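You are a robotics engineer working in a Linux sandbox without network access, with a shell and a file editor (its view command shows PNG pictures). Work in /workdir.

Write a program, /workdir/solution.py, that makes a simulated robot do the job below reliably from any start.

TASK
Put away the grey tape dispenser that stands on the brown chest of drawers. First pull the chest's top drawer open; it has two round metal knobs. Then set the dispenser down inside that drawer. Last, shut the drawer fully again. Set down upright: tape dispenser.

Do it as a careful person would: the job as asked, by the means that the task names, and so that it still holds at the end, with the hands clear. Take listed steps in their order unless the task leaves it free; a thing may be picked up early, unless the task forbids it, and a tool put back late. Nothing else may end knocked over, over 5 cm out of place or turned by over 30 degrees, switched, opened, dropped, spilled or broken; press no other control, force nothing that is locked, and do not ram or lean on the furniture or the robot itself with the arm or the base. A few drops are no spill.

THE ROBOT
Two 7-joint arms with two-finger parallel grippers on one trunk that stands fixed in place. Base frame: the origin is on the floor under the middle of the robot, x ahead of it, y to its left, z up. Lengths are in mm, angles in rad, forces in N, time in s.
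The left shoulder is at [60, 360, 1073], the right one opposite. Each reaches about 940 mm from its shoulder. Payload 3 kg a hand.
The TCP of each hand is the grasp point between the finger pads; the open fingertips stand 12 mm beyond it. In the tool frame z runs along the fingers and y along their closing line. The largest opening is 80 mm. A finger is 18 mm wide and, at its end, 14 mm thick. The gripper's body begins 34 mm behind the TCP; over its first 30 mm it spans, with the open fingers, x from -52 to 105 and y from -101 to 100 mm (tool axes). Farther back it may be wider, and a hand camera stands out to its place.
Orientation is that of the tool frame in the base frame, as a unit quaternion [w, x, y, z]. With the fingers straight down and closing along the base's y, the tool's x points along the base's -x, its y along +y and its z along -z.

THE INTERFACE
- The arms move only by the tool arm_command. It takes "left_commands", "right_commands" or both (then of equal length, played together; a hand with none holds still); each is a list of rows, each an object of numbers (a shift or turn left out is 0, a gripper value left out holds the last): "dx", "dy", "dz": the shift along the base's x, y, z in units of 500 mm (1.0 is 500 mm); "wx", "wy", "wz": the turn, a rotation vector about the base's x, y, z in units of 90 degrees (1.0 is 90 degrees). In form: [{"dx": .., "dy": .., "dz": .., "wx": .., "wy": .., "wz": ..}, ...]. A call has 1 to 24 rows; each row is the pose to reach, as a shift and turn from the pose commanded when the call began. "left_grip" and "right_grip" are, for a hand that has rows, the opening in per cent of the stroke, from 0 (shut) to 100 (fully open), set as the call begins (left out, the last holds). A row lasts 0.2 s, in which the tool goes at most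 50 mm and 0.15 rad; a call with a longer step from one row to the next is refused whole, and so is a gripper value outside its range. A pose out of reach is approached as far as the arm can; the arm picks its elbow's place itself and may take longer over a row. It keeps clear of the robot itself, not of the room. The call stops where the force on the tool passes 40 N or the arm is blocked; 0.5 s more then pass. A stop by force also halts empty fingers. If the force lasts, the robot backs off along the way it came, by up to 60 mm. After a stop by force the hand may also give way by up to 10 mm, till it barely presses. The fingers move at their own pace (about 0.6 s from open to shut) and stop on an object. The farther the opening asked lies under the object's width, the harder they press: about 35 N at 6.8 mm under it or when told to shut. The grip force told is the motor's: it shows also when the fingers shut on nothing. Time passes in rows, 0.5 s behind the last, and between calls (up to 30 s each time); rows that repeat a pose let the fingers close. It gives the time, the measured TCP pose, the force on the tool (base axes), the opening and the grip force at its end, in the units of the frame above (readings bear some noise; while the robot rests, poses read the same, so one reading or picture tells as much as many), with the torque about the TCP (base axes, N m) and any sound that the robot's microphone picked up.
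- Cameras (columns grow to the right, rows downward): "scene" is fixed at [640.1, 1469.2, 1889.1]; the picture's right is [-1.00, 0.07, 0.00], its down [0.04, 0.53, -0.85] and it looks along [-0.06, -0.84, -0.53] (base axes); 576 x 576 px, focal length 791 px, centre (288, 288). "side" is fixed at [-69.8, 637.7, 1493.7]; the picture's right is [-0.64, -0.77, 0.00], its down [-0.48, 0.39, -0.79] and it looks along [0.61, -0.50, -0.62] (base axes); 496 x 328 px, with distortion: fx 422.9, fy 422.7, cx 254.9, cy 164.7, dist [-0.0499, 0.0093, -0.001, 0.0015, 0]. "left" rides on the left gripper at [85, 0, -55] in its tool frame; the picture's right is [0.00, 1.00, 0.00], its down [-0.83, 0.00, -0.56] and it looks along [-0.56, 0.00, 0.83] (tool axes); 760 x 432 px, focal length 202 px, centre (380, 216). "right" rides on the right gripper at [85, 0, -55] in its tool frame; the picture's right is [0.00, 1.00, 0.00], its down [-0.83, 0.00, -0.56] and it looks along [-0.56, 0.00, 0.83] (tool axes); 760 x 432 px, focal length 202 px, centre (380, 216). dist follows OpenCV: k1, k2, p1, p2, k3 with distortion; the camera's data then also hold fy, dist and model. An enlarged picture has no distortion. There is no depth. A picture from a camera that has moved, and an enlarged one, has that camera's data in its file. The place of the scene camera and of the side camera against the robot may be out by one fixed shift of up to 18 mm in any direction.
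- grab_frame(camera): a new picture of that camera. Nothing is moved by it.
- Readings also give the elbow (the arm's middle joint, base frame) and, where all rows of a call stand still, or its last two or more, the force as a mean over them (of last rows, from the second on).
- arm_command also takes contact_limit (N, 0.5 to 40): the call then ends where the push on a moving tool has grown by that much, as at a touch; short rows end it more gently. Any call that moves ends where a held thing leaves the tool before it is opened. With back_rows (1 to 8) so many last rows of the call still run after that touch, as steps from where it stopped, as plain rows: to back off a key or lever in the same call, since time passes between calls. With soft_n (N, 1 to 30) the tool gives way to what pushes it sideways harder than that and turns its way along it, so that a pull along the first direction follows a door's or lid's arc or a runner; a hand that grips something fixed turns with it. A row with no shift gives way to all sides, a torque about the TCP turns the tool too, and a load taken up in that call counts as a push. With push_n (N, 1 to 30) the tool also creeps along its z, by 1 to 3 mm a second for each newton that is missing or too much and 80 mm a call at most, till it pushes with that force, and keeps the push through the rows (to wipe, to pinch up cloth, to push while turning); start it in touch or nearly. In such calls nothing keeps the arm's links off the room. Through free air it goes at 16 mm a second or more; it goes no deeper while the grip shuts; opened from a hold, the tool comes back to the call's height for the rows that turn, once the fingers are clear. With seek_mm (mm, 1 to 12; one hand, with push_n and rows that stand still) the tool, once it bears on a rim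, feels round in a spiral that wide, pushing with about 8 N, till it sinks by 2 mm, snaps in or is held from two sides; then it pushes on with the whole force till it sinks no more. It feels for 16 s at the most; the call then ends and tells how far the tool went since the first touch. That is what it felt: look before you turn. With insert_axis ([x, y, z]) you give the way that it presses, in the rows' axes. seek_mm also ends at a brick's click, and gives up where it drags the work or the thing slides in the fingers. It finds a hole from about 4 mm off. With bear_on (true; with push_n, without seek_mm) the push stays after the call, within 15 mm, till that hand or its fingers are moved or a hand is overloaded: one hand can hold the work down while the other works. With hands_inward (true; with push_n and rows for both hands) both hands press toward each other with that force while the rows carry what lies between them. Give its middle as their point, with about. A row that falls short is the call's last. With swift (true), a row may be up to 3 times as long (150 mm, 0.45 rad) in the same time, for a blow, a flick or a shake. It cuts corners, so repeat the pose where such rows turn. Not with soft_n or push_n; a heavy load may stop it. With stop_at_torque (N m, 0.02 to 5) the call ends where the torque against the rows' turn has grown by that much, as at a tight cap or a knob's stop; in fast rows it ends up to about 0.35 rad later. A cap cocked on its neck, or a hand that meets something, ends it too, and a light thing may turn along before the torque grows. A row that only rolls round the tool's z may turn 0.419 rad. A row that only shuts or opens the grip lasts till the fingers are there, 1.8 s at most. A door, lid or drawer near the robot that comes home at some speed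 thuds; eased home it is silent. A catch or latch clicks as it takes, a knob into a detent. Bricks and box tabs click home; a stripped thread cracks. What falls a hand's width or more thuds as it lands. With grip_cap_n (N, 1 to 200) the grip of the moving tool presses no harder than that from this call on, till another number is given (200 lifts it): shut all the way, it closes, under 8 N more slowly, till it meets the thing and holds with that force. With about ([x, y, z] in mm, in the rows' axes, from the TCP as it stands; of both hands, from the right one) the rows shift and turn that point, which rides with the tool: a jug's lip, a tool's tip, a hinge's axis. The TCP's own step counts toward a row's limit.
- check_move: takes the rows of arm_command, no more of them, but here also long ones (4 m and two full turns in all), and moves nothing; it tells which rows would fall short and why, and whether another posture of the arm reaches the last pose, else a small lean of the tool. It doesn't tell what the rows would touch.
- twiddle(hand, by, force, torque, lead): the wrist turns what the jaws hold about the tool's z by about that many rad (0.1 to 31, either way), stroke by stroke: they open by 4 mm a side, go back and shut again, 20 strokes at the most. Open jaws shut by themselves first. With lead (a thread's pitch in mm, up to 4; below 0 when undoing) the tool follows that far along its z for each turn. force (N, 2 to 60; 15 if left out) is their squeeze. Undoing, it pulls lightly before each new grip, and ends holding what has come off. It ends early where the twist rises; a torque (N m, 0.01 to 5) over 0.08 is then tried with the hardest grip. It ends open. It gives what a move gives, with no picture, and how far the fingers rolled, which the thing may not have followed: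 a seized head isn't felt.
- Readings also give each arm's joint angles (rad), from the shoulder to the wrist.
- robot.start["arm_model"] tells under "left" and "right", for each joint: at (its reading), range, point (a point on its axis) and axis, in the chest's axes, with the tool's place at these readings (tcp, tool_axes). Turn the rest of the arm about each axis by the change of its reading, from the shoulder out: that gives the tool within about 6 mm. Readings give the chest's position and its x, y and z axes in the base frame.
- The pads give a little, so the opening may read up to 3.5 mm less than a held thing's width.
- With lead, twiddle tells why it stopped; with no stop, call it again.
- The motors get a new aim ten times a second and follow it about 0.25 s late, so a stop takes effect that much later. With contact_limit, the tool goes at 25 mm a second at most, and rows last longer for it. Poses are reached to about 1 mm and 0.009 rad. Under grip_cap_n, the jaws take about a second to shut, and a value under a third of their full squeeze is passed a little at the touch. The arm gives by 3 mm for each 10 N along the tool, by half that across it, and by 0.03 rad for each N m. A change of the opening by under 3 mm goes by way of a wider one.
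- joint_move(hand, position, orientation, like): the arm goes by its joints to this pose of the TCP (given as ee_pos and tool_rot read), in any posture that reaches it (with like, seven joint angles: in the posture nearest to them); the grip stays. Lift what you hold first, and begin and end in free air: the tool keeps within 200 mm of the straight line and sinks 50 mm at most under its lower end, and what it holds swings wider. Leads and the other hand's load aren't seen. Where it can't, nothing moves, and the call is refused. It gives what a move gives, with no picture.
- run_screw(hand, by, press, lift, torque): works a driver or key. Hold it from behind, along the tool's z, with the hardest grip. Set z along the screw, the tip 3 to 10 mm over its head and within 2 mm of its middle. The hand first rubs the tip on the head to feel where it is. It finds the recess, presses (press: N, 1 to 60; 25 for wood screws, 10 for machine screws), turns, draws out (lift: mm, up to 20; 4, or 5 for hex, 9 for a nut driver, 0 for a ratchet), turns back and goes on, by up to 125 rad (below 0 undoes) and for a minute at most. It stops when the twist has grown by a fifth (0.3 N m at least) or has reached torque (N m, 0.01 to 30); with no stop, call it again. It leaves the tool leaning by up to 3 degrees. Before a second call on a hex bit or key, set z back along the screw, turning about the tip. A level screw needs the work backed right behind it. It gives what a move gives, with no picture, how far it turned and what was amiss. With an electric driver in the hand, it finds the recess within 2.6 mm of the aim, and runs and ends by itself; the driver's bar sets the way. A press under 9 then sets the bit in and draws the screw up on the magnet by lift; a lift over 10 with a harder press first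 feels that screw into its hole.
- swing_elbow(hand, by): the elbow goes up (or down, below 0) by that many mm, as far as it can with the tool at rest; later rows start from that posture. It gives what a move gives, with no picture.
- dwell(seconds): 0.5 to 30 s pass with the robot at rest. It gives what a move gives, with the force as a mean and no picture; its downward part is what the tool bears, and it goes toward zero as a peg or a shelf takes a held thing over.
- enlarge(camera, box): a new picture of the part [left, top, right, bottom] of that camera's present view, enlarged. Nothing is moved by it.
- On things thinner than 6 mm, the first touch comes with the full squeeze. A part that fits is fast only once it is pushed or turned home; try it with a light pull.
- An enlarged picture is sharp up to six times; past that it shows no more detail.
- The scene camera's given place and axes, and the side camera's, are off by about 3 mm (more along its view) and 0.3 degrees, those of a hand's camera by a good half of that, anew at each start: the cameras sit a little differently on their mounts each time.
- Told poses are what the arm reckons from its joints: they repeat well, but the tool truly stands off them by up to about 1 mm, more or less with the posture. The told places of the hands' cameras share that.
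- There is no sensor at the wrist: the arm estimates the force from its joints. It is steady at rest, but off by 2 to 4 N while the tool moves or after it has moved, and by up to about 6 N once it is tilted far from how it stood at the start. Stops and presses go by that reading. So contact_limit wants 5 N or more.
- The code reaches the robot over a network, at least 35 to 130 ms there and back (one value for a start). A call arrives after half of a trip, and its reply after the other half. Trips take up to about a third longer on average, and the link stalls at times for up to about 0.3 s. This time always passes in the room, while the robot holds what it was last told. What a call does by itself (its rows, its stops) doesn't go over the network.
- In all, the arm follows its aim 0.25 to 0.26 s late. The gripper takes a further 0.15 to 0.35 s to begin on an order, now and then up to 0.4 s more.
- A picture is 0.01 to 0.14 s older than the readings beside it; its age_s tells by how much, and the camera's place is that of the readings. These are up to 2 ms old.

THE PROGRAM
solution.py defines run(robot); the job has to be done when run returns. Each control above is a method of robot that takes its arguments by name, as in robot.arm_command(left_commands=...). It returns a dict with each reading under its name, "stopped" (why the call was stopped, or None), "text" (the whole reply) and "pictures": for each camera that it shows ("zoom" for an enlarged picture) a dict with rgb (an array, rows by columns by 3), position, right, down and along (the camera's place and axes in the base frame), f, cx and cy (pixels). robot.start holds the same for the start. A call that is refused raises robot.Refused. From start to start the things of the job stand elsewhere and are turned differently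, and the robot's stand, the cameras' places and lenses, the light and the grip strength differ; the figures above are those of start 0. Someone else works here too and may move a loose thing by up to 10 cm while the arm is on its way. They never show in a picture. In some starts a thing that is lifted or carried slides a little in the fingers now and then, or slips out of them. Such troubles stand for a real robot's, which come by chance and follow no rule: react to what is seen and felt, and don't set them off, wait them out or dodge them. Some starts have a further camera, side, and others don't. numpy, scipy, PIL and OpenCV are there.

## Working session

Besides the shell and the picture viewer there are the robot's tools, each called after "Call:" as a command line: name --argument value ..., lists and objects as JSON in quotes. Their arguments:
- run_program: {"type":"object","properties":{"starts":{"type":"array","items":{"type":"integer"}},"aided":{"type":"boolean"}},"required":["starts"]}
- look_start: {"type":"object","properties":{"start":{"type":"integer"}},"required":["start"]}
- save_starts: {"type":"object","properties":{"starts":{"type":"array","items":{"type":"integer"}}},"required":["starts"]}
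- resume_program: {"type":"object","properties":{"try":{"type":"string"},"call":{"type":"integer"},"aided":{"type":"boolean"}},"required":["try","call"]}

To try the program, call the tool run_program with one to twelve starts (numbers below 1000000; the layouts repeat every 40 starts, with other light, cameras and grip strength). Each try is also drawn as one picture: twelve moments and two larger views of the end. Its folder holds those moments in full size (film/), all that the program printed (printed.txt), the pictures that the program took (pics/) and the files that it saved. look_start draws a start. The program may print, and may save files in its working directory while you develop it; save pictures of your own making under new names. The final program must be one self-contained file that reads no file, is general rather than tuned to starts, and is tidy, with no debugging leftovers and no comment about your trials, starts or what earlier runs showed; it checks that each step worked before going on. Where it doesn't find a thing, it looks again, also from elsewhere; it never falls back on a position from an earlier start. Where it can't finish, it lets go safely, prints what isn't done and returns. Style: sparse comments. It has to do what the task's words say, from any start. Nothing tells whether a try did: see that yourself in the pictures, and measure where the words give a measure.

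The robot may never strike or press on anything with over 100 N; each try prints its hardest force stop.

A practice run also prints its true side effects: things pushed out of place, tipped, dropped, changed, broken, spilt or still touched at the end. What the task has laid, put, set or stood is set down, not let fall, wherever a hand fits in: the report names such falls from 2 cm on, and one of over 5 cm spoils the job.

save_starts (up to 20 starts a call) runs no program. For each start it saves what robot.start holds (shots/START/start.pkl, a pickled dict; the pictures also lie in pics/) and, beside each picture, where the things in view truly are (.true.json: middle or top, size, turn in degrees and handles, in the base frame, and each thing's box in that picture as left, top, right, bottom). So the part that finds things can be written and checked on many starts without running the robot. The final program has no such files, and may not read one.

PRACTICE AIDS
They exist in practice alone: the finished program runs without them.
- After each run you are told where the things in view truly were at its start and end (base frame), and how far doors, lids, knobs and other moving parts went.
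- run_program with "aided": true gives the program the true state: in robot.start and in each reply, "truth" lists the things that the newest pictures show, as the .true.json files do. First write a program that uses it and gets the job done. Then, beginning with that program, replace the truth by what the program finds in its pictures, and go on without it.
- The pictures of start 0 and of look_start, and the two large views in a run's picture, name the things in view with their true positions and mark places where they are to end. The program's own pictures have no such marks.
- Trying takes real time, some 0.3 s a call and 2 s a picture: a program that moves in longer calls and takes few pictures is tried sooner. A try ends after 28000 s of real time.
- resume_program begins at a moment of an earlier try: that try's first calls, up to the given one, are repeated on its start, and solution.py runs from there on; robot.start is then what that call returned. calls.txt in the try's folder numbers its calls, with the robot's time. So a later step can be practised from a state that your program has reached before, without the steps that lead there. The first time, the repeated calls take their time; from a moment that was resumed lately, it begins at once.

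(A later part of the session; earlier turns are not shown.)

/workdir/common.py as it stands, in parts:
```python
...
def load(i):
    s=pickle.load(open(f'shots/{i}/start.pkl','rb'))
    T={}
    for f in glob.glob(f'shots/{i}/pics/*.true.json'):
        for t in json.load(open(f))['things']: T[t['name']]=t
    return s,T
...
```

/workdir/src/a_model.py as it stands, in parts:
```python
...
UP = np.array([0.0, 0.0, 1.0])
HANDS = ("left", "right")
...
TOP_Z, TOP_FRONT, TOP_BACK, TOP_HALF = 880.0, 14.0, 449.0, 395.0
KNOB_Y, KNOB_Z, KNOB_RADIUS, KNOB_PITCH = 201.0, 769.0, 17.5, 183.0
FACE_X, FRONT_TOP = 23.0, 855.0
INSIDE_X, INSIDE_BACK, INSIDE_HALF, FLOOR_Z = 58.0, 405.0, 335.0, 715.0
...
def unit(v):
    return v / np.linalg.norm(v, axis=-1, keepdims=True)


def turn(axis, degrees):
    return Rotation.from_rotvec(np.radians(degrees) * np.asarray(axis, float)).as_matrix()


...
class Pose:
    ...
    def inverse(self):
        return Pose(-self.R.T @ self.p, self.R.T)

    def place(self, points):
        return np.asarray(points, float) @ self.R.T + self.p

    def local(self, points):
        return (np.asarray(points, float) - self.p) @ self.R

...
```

View /tmp/m1.png

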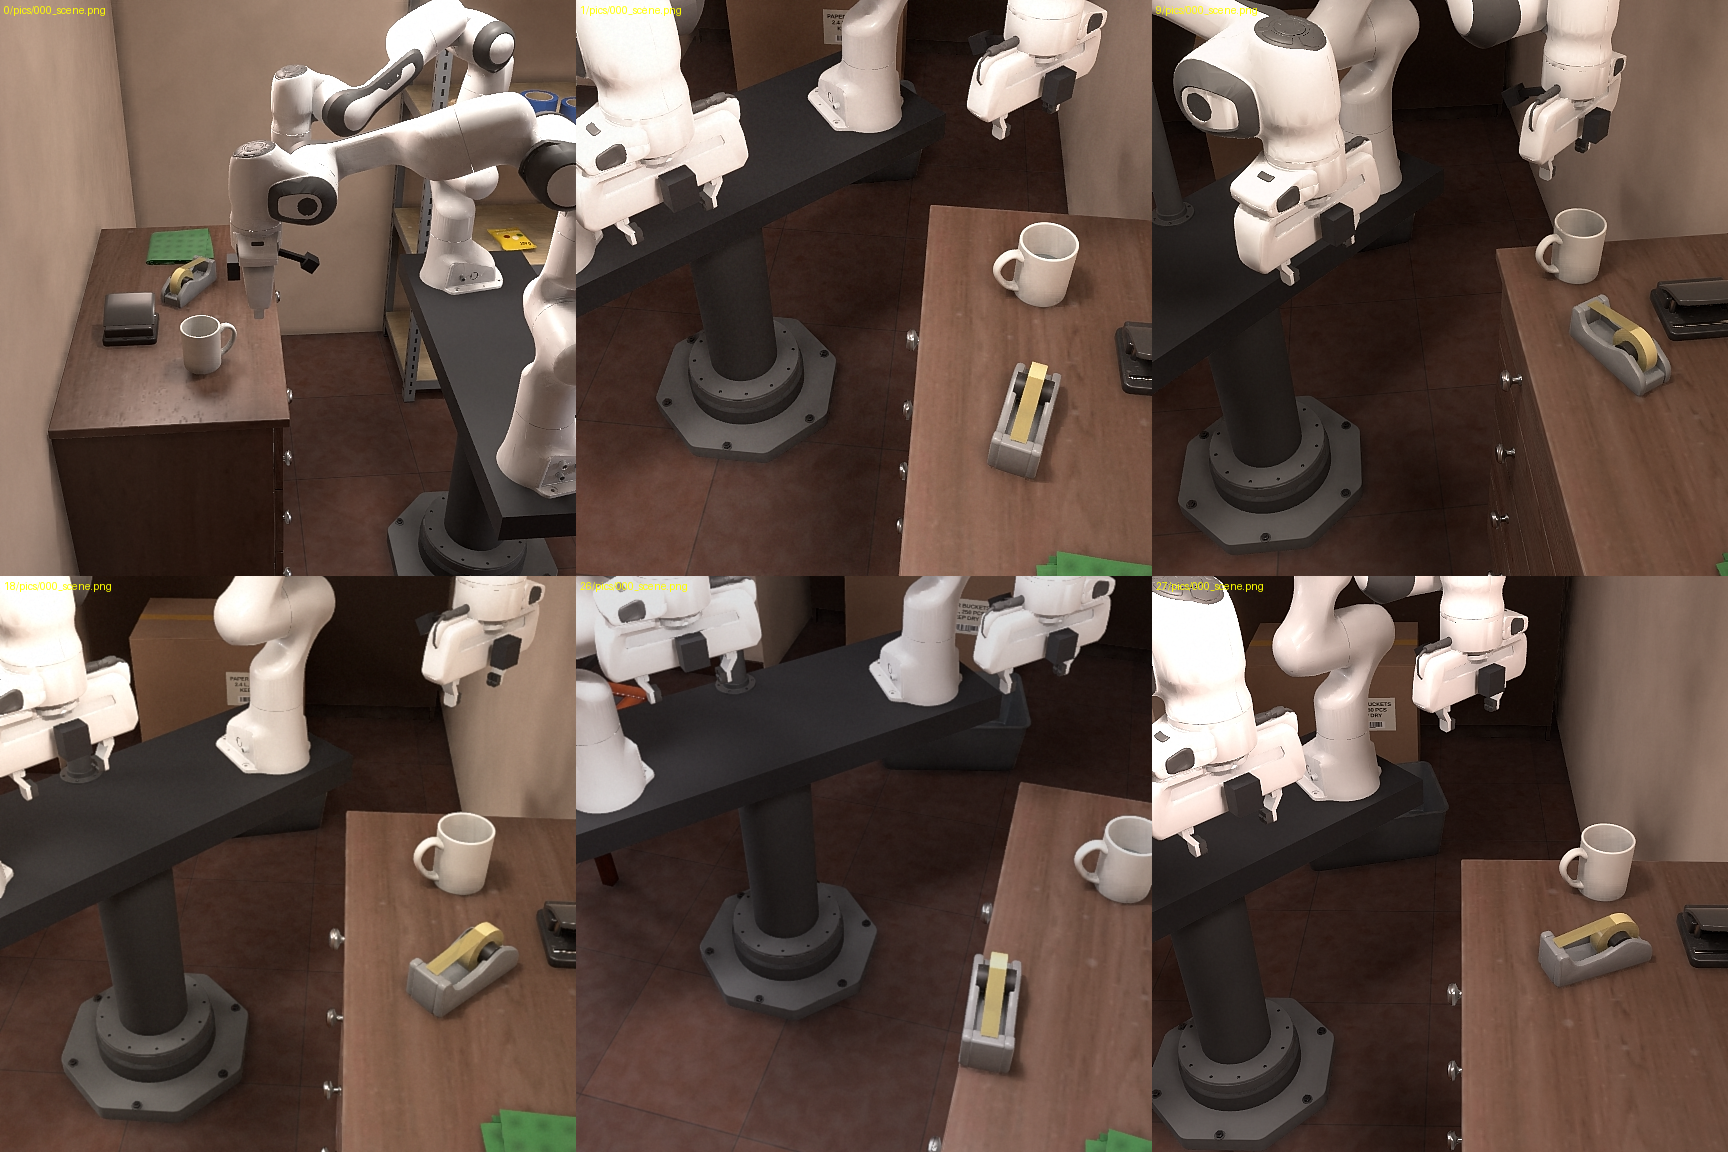

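View /tmp/m2.png

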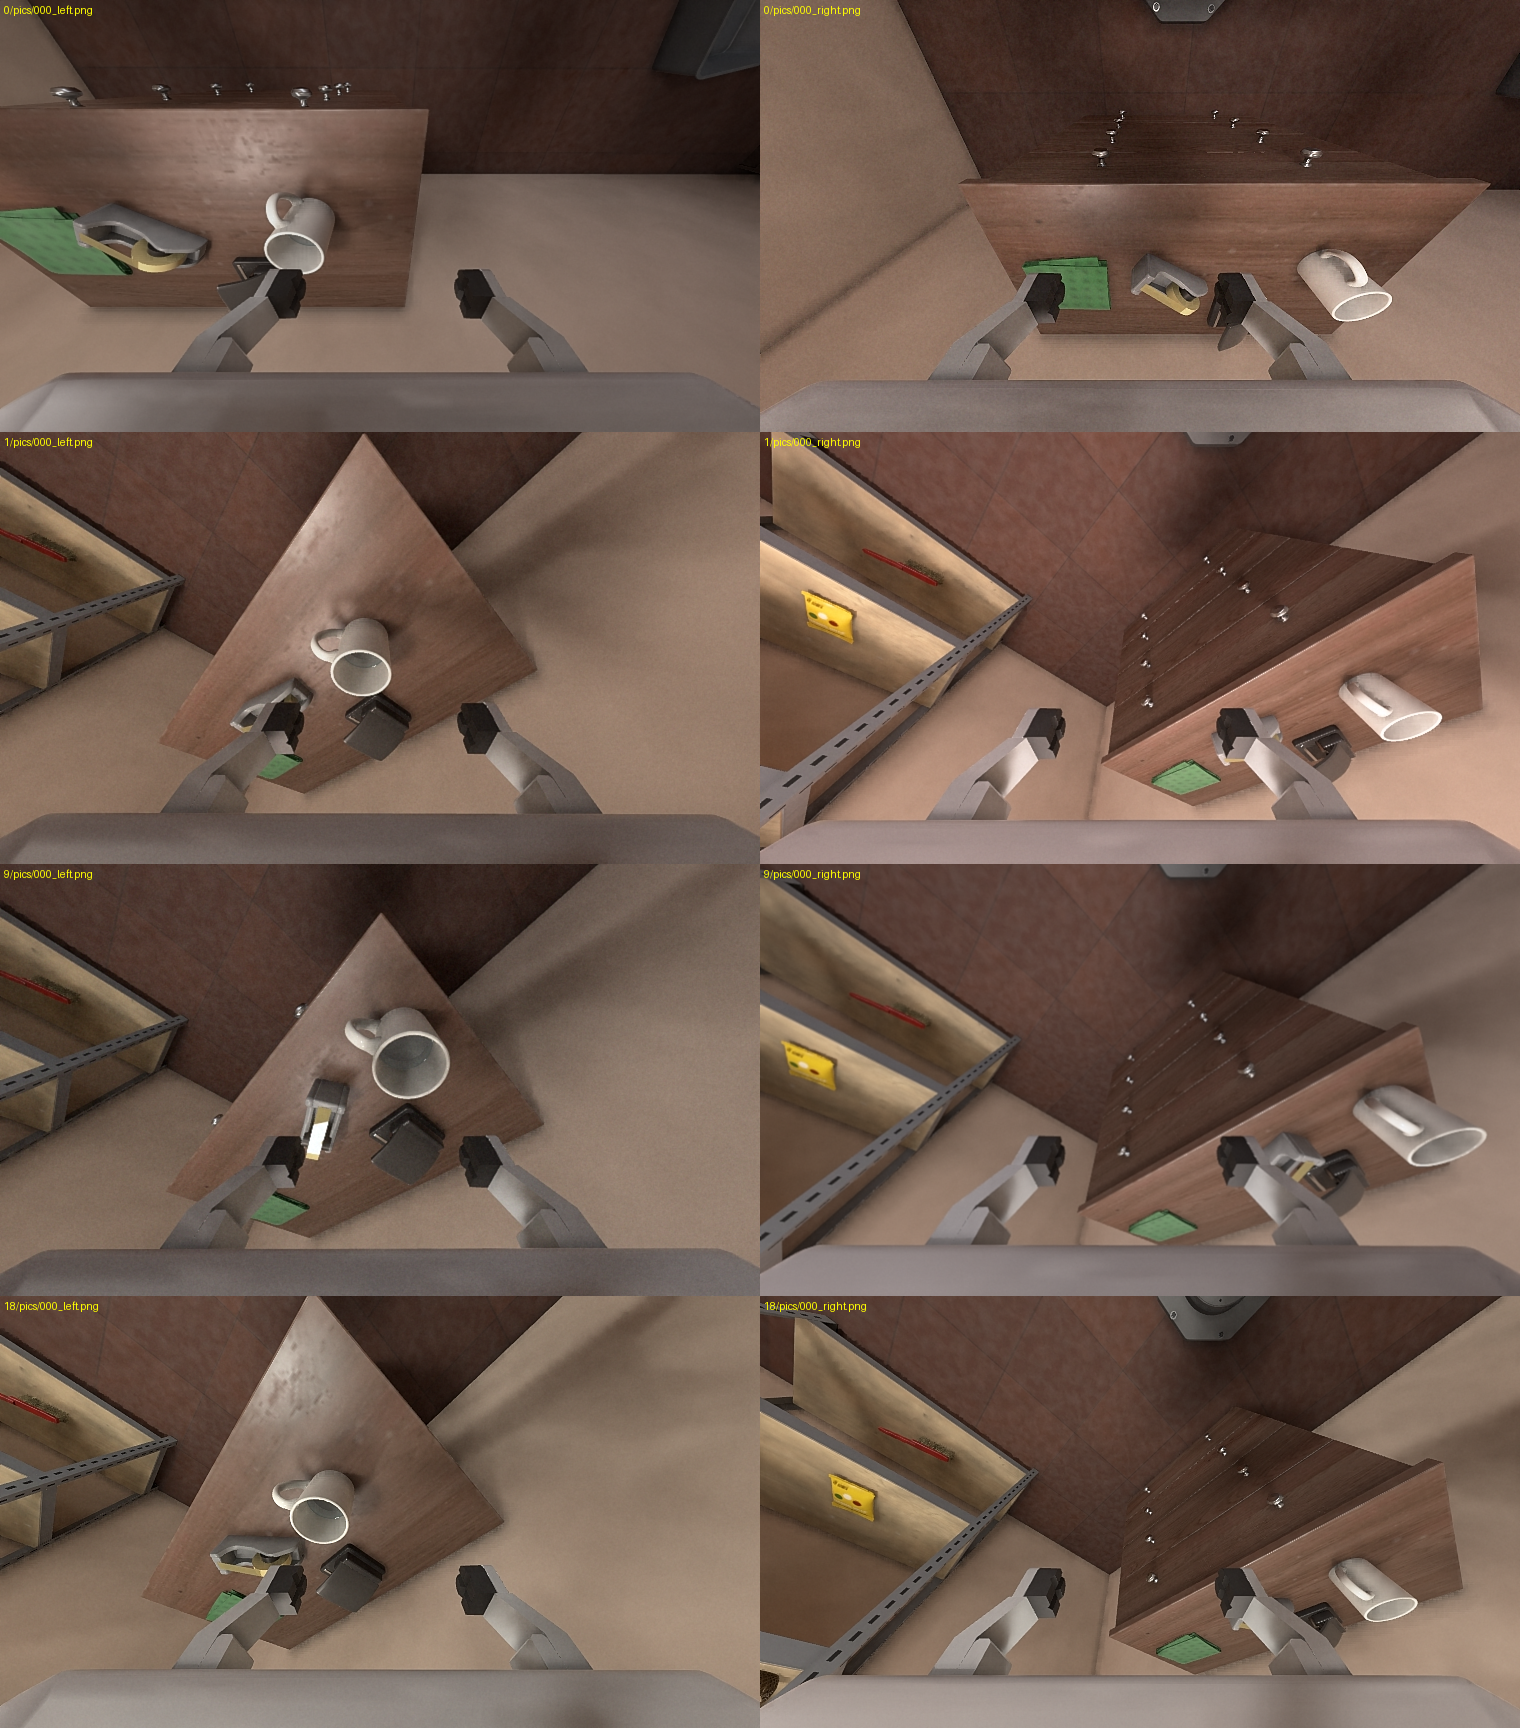

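```bash
cd /workdir; cat study2.py; cat study3.py; python - <<'E'
from common import *
s,T=load(0)
print(s['pictures']['left'].keys()); print(s.keys())
print(s['arm_model']['left']['range'])
E
```

```text
from common import load, chest
exec(open('src/a_model.py').read())
import time,sys
def clear(arm,other,oq,C,q,pull):
    c,r=arm.spheres(q,hand_spheres(50)); L=C.local(c)
    d={}
    d['chest']=np.minimum(box_distance(L,(FACE_X-pull,-395,0),(455,395,FRONT_TOP)),box_distance(L,(14,-395,855),(455,395,880)))-r
    d['beam']=box_distance(c,(-150,-510,680),(150,510,740))-r
    d['own']=(np.minimum(post_distance(c,*arm.shoulder[:2],80,1100),np.linalg.norm(c-arm.shoulder,axis=-1)-125)-r)[:,:-5]
    d['obase']=np.minimum(post_distance(c,*other.shoulder[:2],80,1100),np.linalg.norm(c-other.shoulder,axis=-1)-125)-r
    oc,orr=other.spheres(oq,hand_spheres(80))
    d['other']=(np.linalg.norm(c[:,:,None]-oc[0,::2],axis=-1)-orr[::2]).min(2)-r
    d['shelf']=box_distance(L,(-1500,-1100,0),(-490,-672,2000))-r
    return {k:v.min(1) for k,v in d.items()}
seen=set()
for i in (0,2,32):
    s,T=load(i); m,Cm=chest(T); C=Pose(m,Cm)
    key=tuple((m/5).round())
    if key in seen: continue
    seen.add(key); t0=time.time()
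    arms={h:Arm(s,h) for h in HANDS}; res=[]
    for h in HANDS:
        arm=arms[h]; other=arms['left' if h=='right' else 'right']
        oq,_=other.solve(np.array([other.at]),np.array([[330,490*other.side,1250]]),leaning(0)[None],30)
        cands=[(ky,tilt,roll) for ky in (1,-1) for tilt in (36,40,45,55) for roll in range(-75,76,15)]
        G=[C@Pose([0,ky*KNOB_Y,KNOB_Z],turn([1,0,0],roll)@leaning(tilt)).back(PAD) for ky,tilt,roll in cands]
        q,idx=arm.postures(G,(-1.2,-.6,0,.6,1.2))
        if not len(q): continue
        p=np.array([g.p for g in G])[idx]; R=np.array([g.R for g in G])[idx]
        q0=q.copy(); worst={}; sl=arm.slack(q); pullok=np.zeros(len(q)); alive=np.ones(len(q),bool); el=np.full(len(q),1e9); best=None
        for pull in range(0,301,10):
            q,e=arm.solve(q,p-pull*C.R[:,0],R,3)
            d=clear(arm,other,oq,C,q,pull); sk=arm.slack(q)
            alive&=(e<3e-3)&(sk>0.05)&(d['chest']>4)&(d['beam']>12)&(np.minimum.reduce([d['own'],d['obase'],d['other'],d['shelf']])>20)
            pullok[alive]=pull; sl=np.where(alive,np.minimum(sl,sk),sl); el=np.where(alive,np.minimum(el,arm.forward(q)[2][:,3,2]),el)
            for k in d: worst[k]=np.where(alive,np.minimum(worst.get(k,d[k]),d[k]),worst.get(k,d[k]))
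        for j in range(len(q)):
            res.append((2*pullok[j]+200*min(sl[j],.4)+.1*min(el[j],1400)-.3*abs(cands[idx[j]][2]),h,cands[idx[j]],pullok[j],sl[j].round(2),el[j].round(),{k:int(v[j]) for k,v in worst.items()},q0[j].round(1)))
    res.sort(key=lambda r:-r[0])
    print(i,m[:2],round(C.heading),'%.1fs'%(time.time()-t0))
    [print('    ',*r[1:]) for r in res[:14]]
    r=[r for r in res if r[2][2]==0]
    if r[0] is not res[0]: print('    ',*r[0][1:])
from common import load, chest
exec(open('src/a_model.py').read())
GR=[(0,10,38),(15,8,36),(-15,16,40),(25,10,39),(-30,22,39.5),(-40,24,39),(-50,26,38)]
DR=[(0,-66,32),(20,-66,32),(40,-66,32),(-25,52,28),(-45,52,28)]
for i in range(40):
    s,T=load(i); m,Cm=chest(T); C=Pose(m,Cm); t=T['tape dispenser']
    D=Pose([*t['centre'][:2],880],turn(UP,t['yaw'])); out=f'{i:2d}'
    for grs in (GR,DR):
      out+=' ||'
      for h in HANDS:
        arm=Arm(s,h)
        c=[(g,f) for g in grs for f in (False,True)]
        G=[D@Pose([px,0,pz],leaning(l,f)).back(PAD) for (l,px,pz),f in c]
        q,idx=arm.postures(G,(-.6,0,.6))
        if not len(q): continue
        p=np.array([g.p for g in G])[idx]; R=np.array([g.R for g in G])[idx]
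        q2,e=arm.solve(q,p+25*UP,R,5); ok=(e<3e-3)&(arm.slack(q2)>0)
        cs,r=arm.spheres(q,hand_spheres(80)); d=np.full(len(q),99.)
        if 'mug' in T:
            mg=T['mug']; y=np.radians(mg['yaw']); e=np.array([np.cos(y),np.sin(y),0]); mc=np.array(mg['centre'])-19*e
            d=np.minimum(d,(np.minimum(post_distance(cs,*mc[:2],39,975),post_distance(cs,*(mc+60*e)[:2],15,965))-r).min(1))
        if 'hole punch' in T:
            pc=C.local(T['hole punch']['centre']); d=np.minimum(d,(box_distance(C.local(cs),(pc[0]-57,pc[1]-53,880),(pc[0]+57,pc[1]+53,958))-r).min(1))
        ok&=(cs[...,2]-r>883).all(1)
        best={}
        for j in np.flatnonzero(ok):
            k=c[idx[j]][0][0],c[idx[j]][1]; best[k]=max(best.get(k,-99),d[j])
        out+=f' {h[0].upper()}:'+' '.join(f"{k[0]}{'f' if k[1] else ''}"+('' if v>15 else f'({v:.0f})') for k,v in best.items())
    print(out)
dict_keys(['position', 'right', 'down', 'along', 'f', 'cx', 'cy', 'age_s', 'rgb'])
dict_keys(['stopped', 'text', 'clock', 'left_ee_pos', 'left_tool_rot', 'left_force', 'left_moment', 'left_opening', 'left_finger_force', 'left_joint angles', 'left_elbow', 'right_ee_pos', 'right_tool_rot', 'right_force', 'right_moment', 'right_opening', 'right_finger_force', 'right_joint angles', 'right_elbow', 'chest position', 'chest axes', 'pictures', 'arm_model'])
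[[-2.86234, 2.86234], [-1.72788, 1.72788], [-2.86234, 2.86234], [0.10472, 3.03687], [-2.86234, 2.86234], [-0.57596, 3.12414], [-3.64774, 2.07694]]
```

```bash
cd /workdir; cat > src/b_vision.py <<'E'


def corners(low, high):
    return np.array(list(itertools.product(*zip(low, high))), float)


def fill(image, pixels, value):
    outline = cv2.convexHull(np.clip(pixels * 16, -1e6, 1e6).astype(np.int32))
    cv2.fillConvexPoly(image, outline, value, shift=4)


def grid(*axes):
    return np.stack(np.meshgrid(*axes, indexing="ij"), -1)


class View:
    """A hand camera's picture, with the hand's own parts marked as unseen."""

    def __init__(self, picture, tool, opening):
        self.origin = np.array(picture["position"], float)
        self.axes = np.array([picture[k] for k in ("right", "down", "along")], float)
        self.f, self.centre = picture["f"], np.array([picture["cx"], picture["cy"]]) - 0.5
        self.log = np.log(cv2.GaussianBlur(picture["rgb"].astype("f4"), (0, 0), max(0.8, self.f / 500)) + 6)
        self.red = self.log[..., 0] - self.log[..., 1]
        self.yellow = self.log[..., 1] - self.log[..., 2] - 0.6 * self.red
        self.seen = np.ones(self.red.shape, "f4")
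        parts = [corners((-35, -105, -75), (24, 105, -32))]
        for side in (-1, 1):
            inner = side * (opening / 2 - 2)
            tip, knuckle, root = (corners((-x, inner + side * y0, z0), (x, inner + side * y1, z1))
                                  for x, y0, y1, z0, z1 in ((11, 0, 18, -8, 14), (12, 0, 18, -8, -6), (13, 7, 33, -35, -24)))
            parts += [tip, np.vstack([knuckle, root])]
        for part in parts:
            fill(self.seen, self.project(tool.place(part)), 0)

    def project(self, points):
        inside = (points - self.origin) @ self.axes.T
        return self.centre + self.f * inside[..., :2] / np.maximum(inside[..., 2:], 1e-3)

    def rays(self, pixels):
        return (pixels - self.centre) / self.f @ self.axes[:2] + self.axes[2]

    def on_level(self, pixels, z):
        rays = self.rays(pixels)
        return self.origin + rays * (z - self.origin[2]) / np.minimum(rays[..., 2:], -1e-3)

    def sample(self, image, points):
        """The image's values at these points of the room; 0 outside the picture."""
        pixels = np.clip(self.project(points), -9, 9999).astype("f4")
        values = cv2.remap(image, pixels.reshape(-1, pixels.shape[-2], 2), None, cv2.INTER_LINEAR)
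        return values.reshape(pixels.shape[:-1] + image.shape[2:])

    def sees(self, points):
        return self.sample(self.seen, points) > 0.99


def contrast(steps):
    square = np.sum(steps ** 2, -1)
    return square / (square + 0.2 ** 2)


def rough_chest(views):
    """The place where a rectangle of the top's size is best outlined, its front toward the robot."""
    cell, centre, span = 6.0, np.array([650.0, 0.0, TOP_Z]), 165
    line = np.arange(-span, span + 1) * cell
    points = centre + grid(line, line, [0])[:, :, 0]
    field = np.zeros(points.shape[:2] + (2,), "f4")
    for view in views:
        flat = cv2.GaussianBlur(view.sample(view.log, points), (0, 0), 1.0)
        dx, dy = np.gradient(3 * flat, axis=(0, 1))
        doubled = np.dstack([np.sum(dx * dx - dy * dy, -1), np.sum(2 * dx * dy, -1)])
        weight = ndimage.binary_erosion(view.sees(points), iterations=3)
        field += doubled * (weight / (np.sum(dx * dx + dy * dy, -1) + 0.2 ** 2))[..., None]
    deep, wide = round((TOP_BACK - TOP_FRONT) / cell / 2), round(TOP_HALF / cell)
    best = (-np.inf, None)
    for heading in np.arange(-90, 90, 1.5):
        twice = np.radians(2 * heading)
        across = np.float32(field @ [np.cos(twice), np.sin(twice)])
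        across = cv2.warpAffine(across, cv2.getRotationMatrix2D((span, span), -heading, 1), across.shape)
        long_sides, ends = cv2.blur(across, (2 * wide, 1)), -cv2.blur(across, (1, 2 * deep))
        score = sum(np.sqrt(np.maximum(np.roll(edge, sign * reach, axis), 0)) for sign in (-1, 1)
                    for edge, reach, axis in ((long_sides, deep, 0), (ends, wide, 1)))
        at = np.unravel_index(score.argmax(), score.shape)
        if score[at] > best[0]:
            R = turn(UP, heading)
            middle = centre + R @ [line[at[0]], line[at[1]], -TOP_Z]
            R = R if middle @ R[:, 0] > 0 else R @ turn(UP, 180)
            best = (score[at], Pose(middle - R[:, 0] * (TOP_FRONT + TOP_BACK) / 2, R))
    return best[1]


def edge_support(views, chest, reach):
    """For each side of the top, how plainly the pictures show an edge along it."""
    rim = np.array([(TOP_FRONT, -TOP_HALF), (TOP_BACK, -TOP_HALF), (TOP_BACK, TOP_HALF), (TOP_FRONT, TOP_HALF)])
    rim, along = np.column_stack([rim, [TOP_Z] * 4]), np.linspace(0.03, 0.97, 60)[:, None]
    sides = np.roll(rim, -1, 0) - rim
    outward = unit(np.cross(sides, UP)) @ chest.R.T
    points = chest.place(rim[:, None] + along * sides[:, None])
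    total, count = np.zeros(4), np.full(4, 20.0)
    for view in views:
        facing = np.sum((view.origin - points[:, 0]) * outward, 1) > 0
        outline = points - (facing * (TOP_Z - SLAB_Z))[:, None, None] * UP
        sight = outline - view.origin
        step = unit(np.cross(sight, (sides @ chest.R.T)[:, None])) * (sight @ view.axes[2])[..., None] * reach / view.f
        seen = view.sees(outline + 2 * step) & view.sees(outline - 2 * step)
        total += np.sum(seen * contrast(view.sample(view.log, outline + step) - view.sample(view.log, outline - step)), 1)
        count += seen.sum(1)
    return total / count


def nudged(pose, x):
    return pose @ Pose([x[0], x[1], 0], turn(UP, x[2]))


def climb(score, steps):
    """The offsets, searched for in steps of about this size, at which the score is highest."""
    simplex = np.vstack([np.zeros(len(steps)), np.eye(len(steps))])
    found = optimize.minimize(lambda x: -score(x * steps), simplex[0], method="Nelder-Mead",
                              options=dict(initial_simplex=simplex, xatol=0.03, fatol=np.inf))
    return found.x * steps


def find_chest(views):
    chest = rough_chest(views)
    for reach in (8, 4, 2, 1):
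        chest = nudged(chest, climb(lambda x: edge_support(views, nudged(chest, x), reach).sum(),
                                    reach * np.array([1, 1, 0.15])))
    return chest, edge_support(views, chest, 2)
E
sed -i 's/^FACE_X, FRONT_TOP = 23.0, 855.0/FACE_X, FRONT_TOP, SLAB_Z = 23.0, 855.0, 857.0/' src/a_model.py
cat > tv.py <<'E'
from common import load, chest as tchest, loadpic
import time,sys
exec(open('src/a_model.py').read()+open('src/b_vision.py').read())
def tool(s,h):
    w,x,y,z=s[h+'_tool_rot']; return Pose(s[h+'_ee_pos'],Rotation.from_quat([x,y,z,w]).as_matrix())
def sviews(s): return [View(s['pictures'][h],tool(s,h),s[h+'_opening']) for h in HANDS]
E
cat > t1.py <<'E'
exec(open('tv.py').read())
for i in range(40):
    s,T=load(i); C=Pose(*tchest(T)); t=time.time(); V=sviews(s)
    r=rough_chest(V); t1=time.time()-t
    c,sup=find_chest(V); e=C.inverse()@c; er=C.inverse()@r
    print(i,er.p[:2].round(),round(er.heading,1),'|',e.p[:2].round(1),round(e.heading,2),sup.round(2),'%.1f %.1f'%(t1,time.time()-t-t1))
E
python t1.py
```

```text
0 [4. 2.] 0.0 | [ 6.9 -2.6] 0.89 [0.63 0.68 0.61 0.56] 0.2 0.3
1 [ 3. -2.] 0.0 | [0.4 3.7] 0.25 [0.52 0.35 0.41 0.66] 0.2 0.3
2 [ 4. -4.] 1.5 | [15.1  1.7] 0.35 [0.53 0.71 0.63 0.5 ] 0.2 0.3
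3 [4. 2.] 0.0 | [-1.5  2.9] -0.08 [0.5  0.34 0.75 0.74] 0.2 0.3
4 [ 1. 10.] -1.5 | [0.6 5.9] -0.06 [0.55 0.22 0.58 0.66] 0.2 0.3
5 [ 1. -1.] 0.0 | [8.9 2.2] 0.07 [0.66 0.64 0.46 0.57] 0.2 0.3
6 [-0.  1.] 0.0 | [-0.4  0.5] -0.23 [0.65 0.37 0.71 0.69] 0.2 0.3
7 [ 4. -4.] 0.0 | [ 6.6 -2.9] -0.19 [0.72 0.41 0.   0.37] 0.2 0.3
8 [-0.  2.] 0.0 | [4.5 0.3] 0.16 [0.62 0.63 0.48 0.66] 0.2 0.3
9 [-5.  5.] 0.0 | [-0.3  4.6] 0.11 [0.1  0.22 0.48 0.66] 0.2 0.3
10 [ 2. -2.] 0.0 | [11.8 -5.7] 0.3 [0.56 0.57 0.43 0.79] 0.2 0.3
11 [1. 0.] 1.5 | [13.8  1.6] 0.02 [0.61 0.55 0.63 0.5 ] 0.2 0.3
12 [ 5. -1.] 0.0 | [9.4 4.9] 0.08 [0.29 0.36 0.54 0.44] 0.2 0.3
13 [ 0. -1.] 1.5 | [5.3 1.2] 0.33 [0.4  0.46 0.68 0.74] 0.2 0.3
14 [-2.  4.] 0.0 | [12.   9.1] -0.07 [0.65 0.52 0.1  0.77] 0.2 0.3
15 [ 1. -4.] 0.0 | [ 3.4 -1.7] 0.77 [0.32 0.4  0.47 0.62] 0.2 0.3
16 [3. 3.] 0.0 | [4.  2.7] 0.33 [0.22 0.47 0.47 0.69] 0.2 0.3
17 [-0.  4.] 0.0 | [13.8  2.2] 0.03 [0.62 0.56 0.67 0.81] 0.2 0.2
18 [9. 3.] 0.0 | [17.8  5.7] -0.58 [0.54 0.66 0.59 0.41] 0.2 0.3
19 [-0.  6.] 0.0 | [20.4  3.6] 0.76 [0.56 0.58 0.42 0.46] 0.2 0.3
20 [4. 2.] 0.0 | [0.9 2.2] -0.18 [0.52 0.28 0.63 0.75] 0.2 0.3
21 [-6. -1.] 1.5 | [19.8  3.6] -0.11 [0.63 0.54 0.56 0.45] 0.2 0.3
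22 [2. 2.] 0.0 | [11.6  1. ] 0.21 [0.64 0.7  0.57 0.81] 0.2 0.3
23 [  15. -225.] 3.0 | [   9.5 -218.6] 1.29 [0.   0.41 0.39 0.5 ] 0.2 0.3
24 [ 4. -4.] 0.0 | [7.5 1.9] 0.68 [0.28 0.6  0.74 0.72] 0.2 0.3
25 [3. 3.] 0.0 | [2.4 2.3] 0.38 [0.41 0.42 0.48 0.66] 0.2 0.3
26 [ 5. -1.] 0.0 | [7.1 2.7] 0.19 [0.1  0.36 0.65 0.71] 0.2 0.3
27 [-7.  5.] 0.0 | [-1.3  1.6] -0.23 [0.49 0.35 0.61 0.73] 0.2 0.3
28 [14. -2.] 1.5 | [ 4.6 19.9] 0.23 [0.17 0.36 0.47 0.79] 0.2 0.3
29 [ 4. -4.] 0.0 | [ 4.4 -3.5] 0.19 [0.71 0.68 0.56 0.75] 0.2 0.3
30 [-2.  2.] 0.0 | [2.9 1.8] 0.01 [0.69 0.59 0.71 0.79] 0.2 0.3
31 [1. 5.] 0.0 | [1.4 6.6] 0.14 [0.36 0.48 0.56 0.75] 0.2 0.3
32 [2. 0.] 0.0 | [7.2 0. ] 0.01 [0.63 0.65 0.71 0.79] 0.2 0.3
33 [ 8. -2.] 0.0 | [12.3  1.9] 0.23 [0.27 0.67 0.71 0.46] 0.2 0.3
34 [4. 2.] 0.0 | [1.9 4.4] -0.04 [0.44 0.61 0.66 0.65] 0.2 0.3
35 [3. 3.] 0.0 | [1.1 1.2] 0.18 [0.64 0.4  0.37 0.66] 0.2 0.3
36 [7. 1.] 0.0 | [20.1 -2.1] 3.07 [0.   0.33 0.43 0.43] 0.2 0.3
37 [ 5. -3.] 1.5 | [-0.9  1.5] 0.29 [0.58 0.32 0.71 0.68] 0.2 0.3
38 [ 7. -1.] 0.0 | [9.5 5.4] -0.31 [0.55 0.52 0.61 0.35] 0.2 0.3
39 [3. 3.] 0.0 | [18.   2.9] 0.26 [0.63 0.57 0.62 0.42] 0.2 0.3
```

```bash
cd /workdir; cat > t2.py <<'E'
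exec(open('tv.py').read())
ims=[]
for i in map(int,sys.argv[1:]):
    s,T=load(i); C=Pose(*tchest(T)); V=sviews(s)
    for h,v in zip(HANDS,V):
        im=(s['pictures'][h]['rgb']*(0.6+0.4*v.seen[...,None])).astype('u1')
        im=cv2.resize(im,None,fx=1.3,fy=1.3,interpolation=cv2.INTER_CUBIC)
        rim=np.array([(TOP_FRONT,-TOP_HALF),(TOP_BACK,-TOP_HALF),(TOP_BACK,TOP_HALF),(TOP_FRONT,TOP_HALF)])
        for z,col in((880,(0,255,0)),(857,(0,255,255))):
            for k in range(4):
                for a in np.linspace(0,1,15):
                    p=v.project(C.place([*(rim[k]*a+rim[k-1]*(1-a)),z]))
                    cv2.circle(im,tuple(((p+.5)*1.3-.5).round().astype(int).tolist()),1,col,-1)
        ims.append(im)
cv2.imwrite('/tmp/o.png',np.vstack([np.hstack(ims[k:k+2]) for k in range(0,len(ims),2)])[...,::-1])
E
python t2.py 19 21 23
```

```text
(no output)
```

View /tmp/o.png

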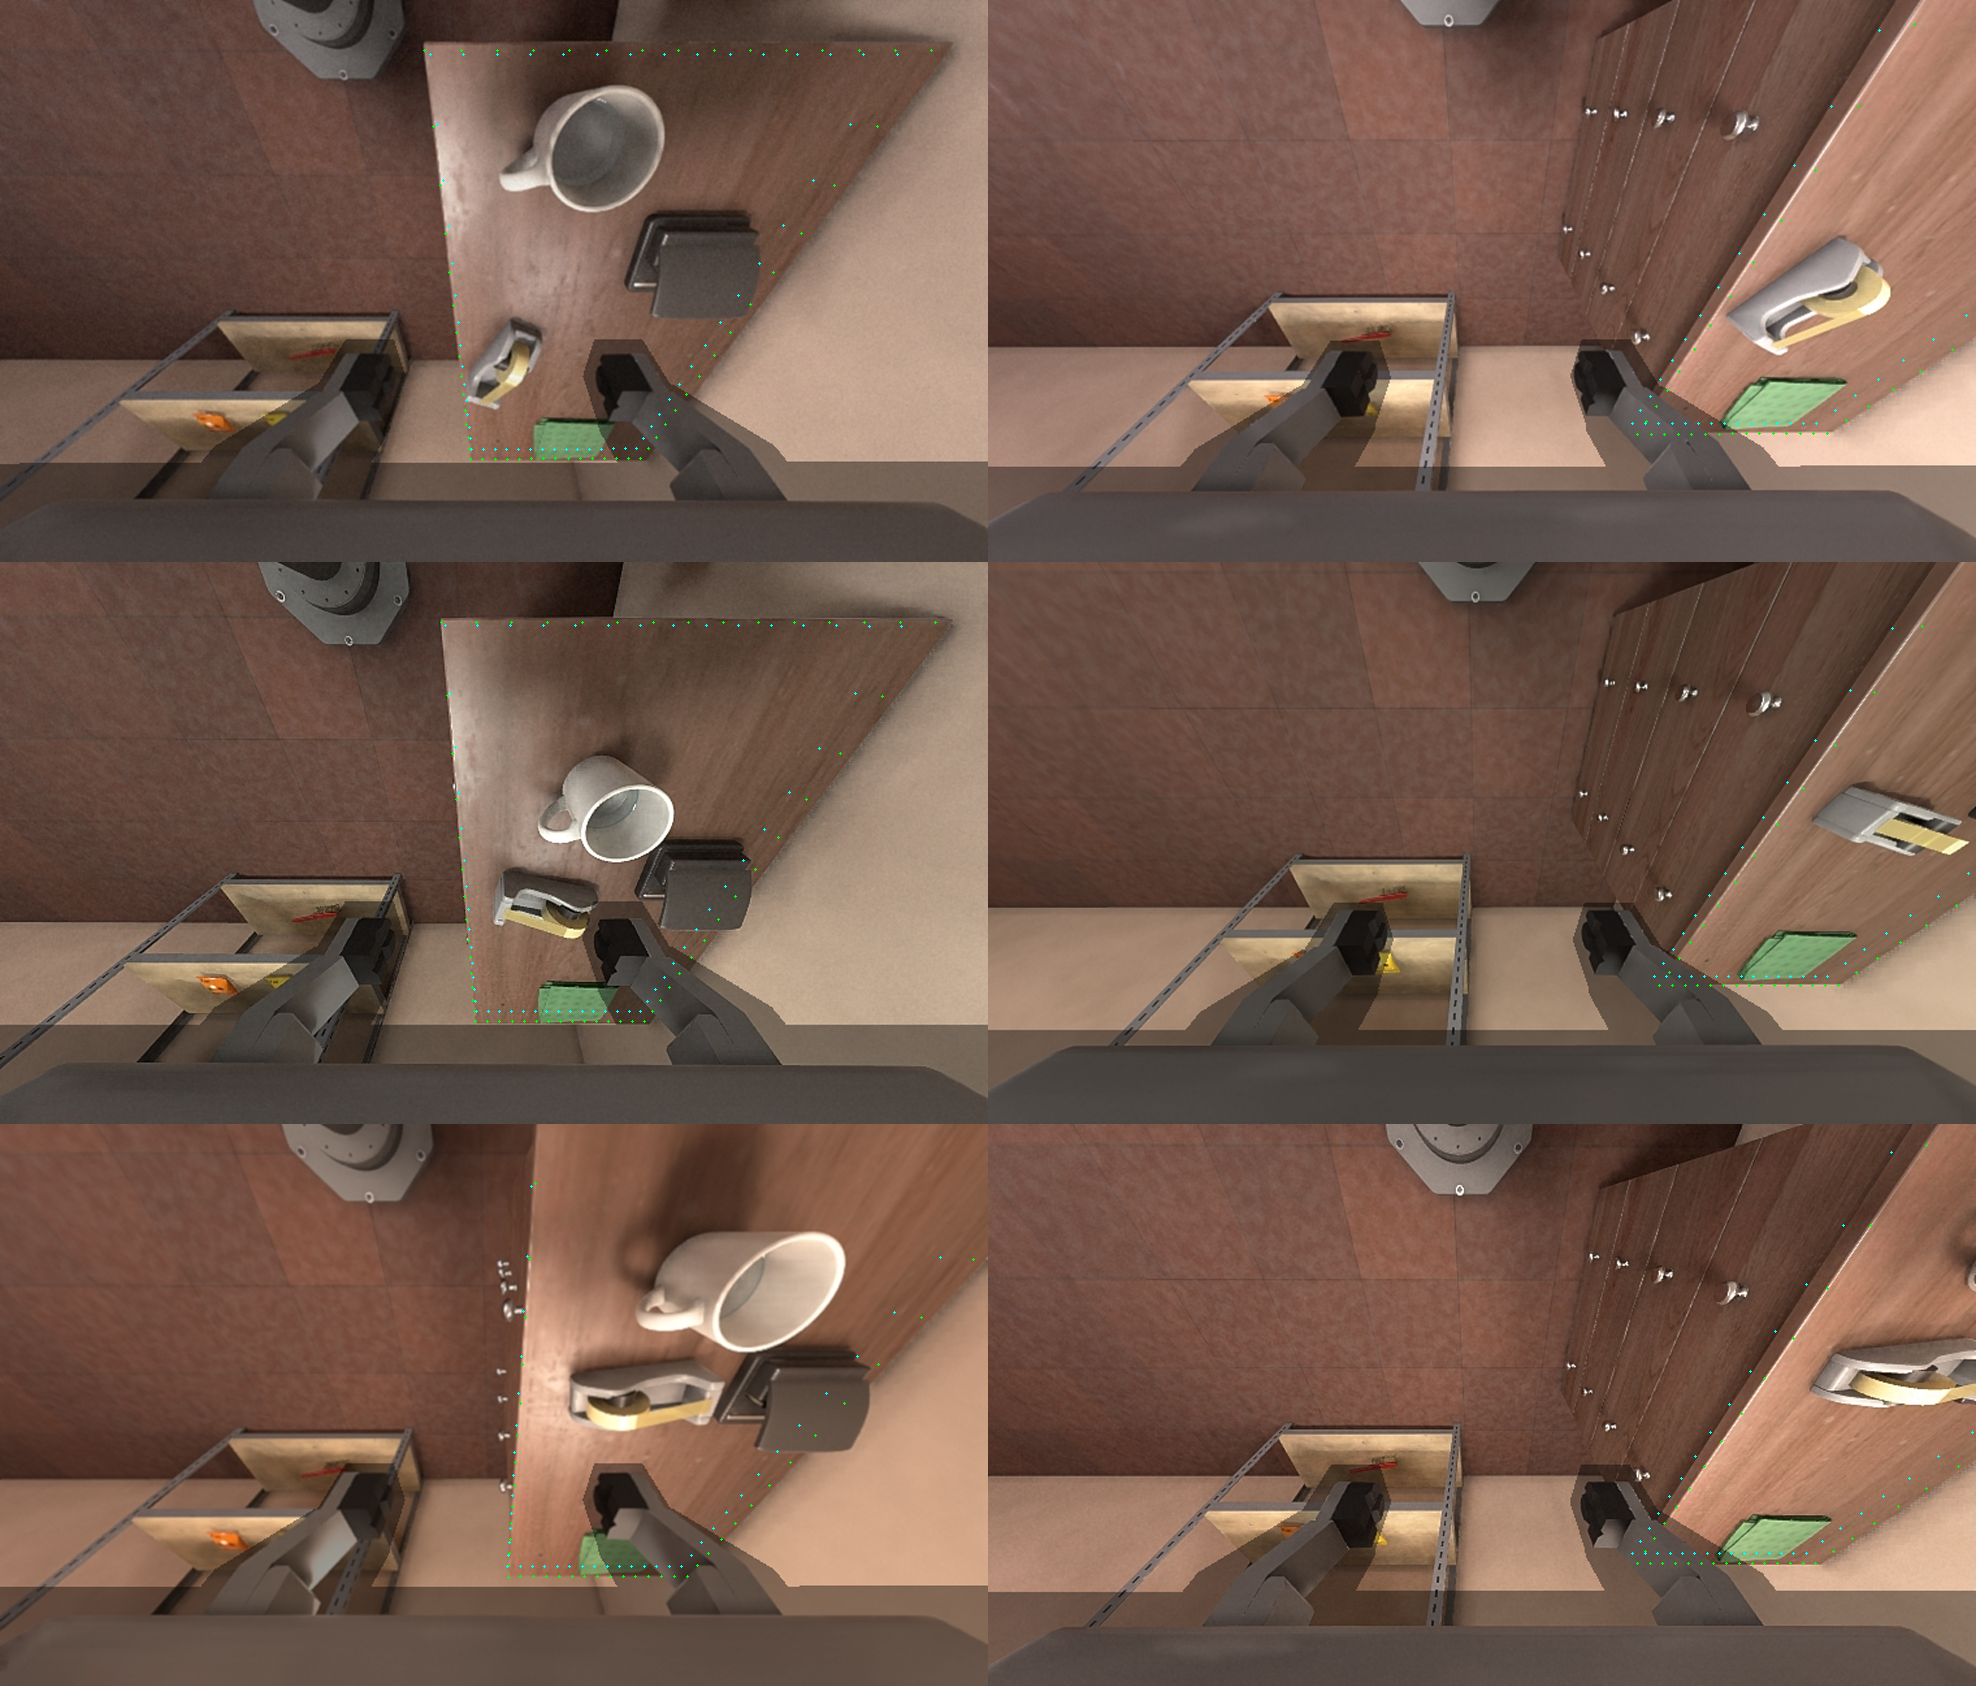

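```bash
cd /workdir; cat > t3.py <<'E'
exec(open('tv.py').read())
import collections
acc=collections.defaultdict(list); off=np.arange(-30,30.1,1)
for i in range(40):
    s,T=load(i); C=Pose(*tchest(T)); V=sviews(s)
    rim = np.array([(TOP_FRONT, -TOP_HALF,880), (TOP_BACK, -TOP_HALF,880), (TOP_BACK, TOP_HALF,880), (TOP_FRONT, TOP_HALF,880)])
    sides=np.roll(rim,-1,0)-rim; out=unit(np.cross(sides,UP))
    for v in V:
        o=C.local(v.origin)
        for k,name in enumerate(('right','back','left','front')):
            d=(o-rim[k])@out[k]
            facing=d>0
            if facing and d<120: continue
            pts=rim[k]+np.linspace(.05,.95,60)[:,None,None]*sides[k]+off[None,:,None]*(UP if facing else out[k])
            P=C.place(pts); ok=v.sees(P).all(1)&(np.linalg.norm(P[:,30]-v.origin,axis=1)<520)
            if ok.sum()<8: continue
            L=v.sample(v.log,P)[ok].mean(0)
            acc[name,facing].append(L)
np.set_printoptions(linewidth=250,suppress=True)
for k,L in acc.items():
    L=np.array(L); g=np.diff(L[...,1],axis=1); gr=np.diff(L[...,0]-L[...,1],axis=1)
    print(k,len(L)); print('  peak bright',np.sort(off[np.abs(g).argmax(1)]+.5)); print('  peak red',np.sort(off[np.abs(gr).argmax(1)]+.5))
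E
python t3.py
```

```text
('left', np.False_) 24
  peak bright [-29.5  -0.5   1.5   1.5   1.5   2.5   2.5   2.5   3.5   3.5   3.5   3.5   4.5   5.5   5.5   5.5   5.5   5.5   6.5   6.5   6.5   8.5  21.5  28.5]
  peak red [-29.5   0.5   1.5   1.5   1.5   1.5   1.5   1.5   2.5   2.5   2.5   2.5   2.5   2.5   3.5   3.5   3.5   4.5   4.5   5.5   6.5   6.5   7.5   8.5]
('right', np.False_) 14
  peak bright [-3.5 -0.5 -0.5 -0.5  0.5  1.5  2.5  2.5  2.5  4.5  7.5  7.5 10.5 10.5]
  peak red [-3.5 -3.5 -0.5 -0.5  0.5  0.5  1.5  1.5  2.5  2.5  2.5  4.5  6.5  7.5]
('front', np.True_) 33
  peak bright [-8.5 -8.5 -7.5 -7.5 -7.5 -6.5 -6.5 -6.5 -6.5 -6.5 -5.5 -5.5 -4.5 -4.5 -4.5 -4.5 -4.5 -3.5 -3.5 -3.5 -3.5 -2.5 -2.5 -2.5 -2.5 -1.5 -1.5 -1.5 -0.5  0.5  0.5  0.5  0.5]
  peak red [-9.5 -9.5 -8.5 -7.5 -7.5 -7.5 -7.5 -7.5 -7.5 -6.5 -6.5 -6.5 -6.5 -5.5 -5.5 -5.5 -5.5 -4.5 -4.5 -4.5 -4.5 -3.5 -3.5 -3.5 -2.5 -2.5 -1.5 -1.5 -1.5 -0.5 -0.5 -0.5  0.5]
('front', np.False_) 14
  peak bright [-2.5 -0.5 -0.5  0.5  0.5  0.5  1.5  1.5  1.5  1.5  1.5  2.5  2.5  2.5]
  peak red [-2.5 -0.5  0.5  0.5  0.5  1.5  1.5  1.5  1.5  2.5  2.5  2.5  2.5  2.5]
('back', np.False_) 8
  peak bright [ 6.5 11.5 11.5 12.5 13.5 14.5 15.5 15.5]
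  peak red [ 4.5 10.5 10.5 11.5 13.5 13.5 14.5 14.5]
```

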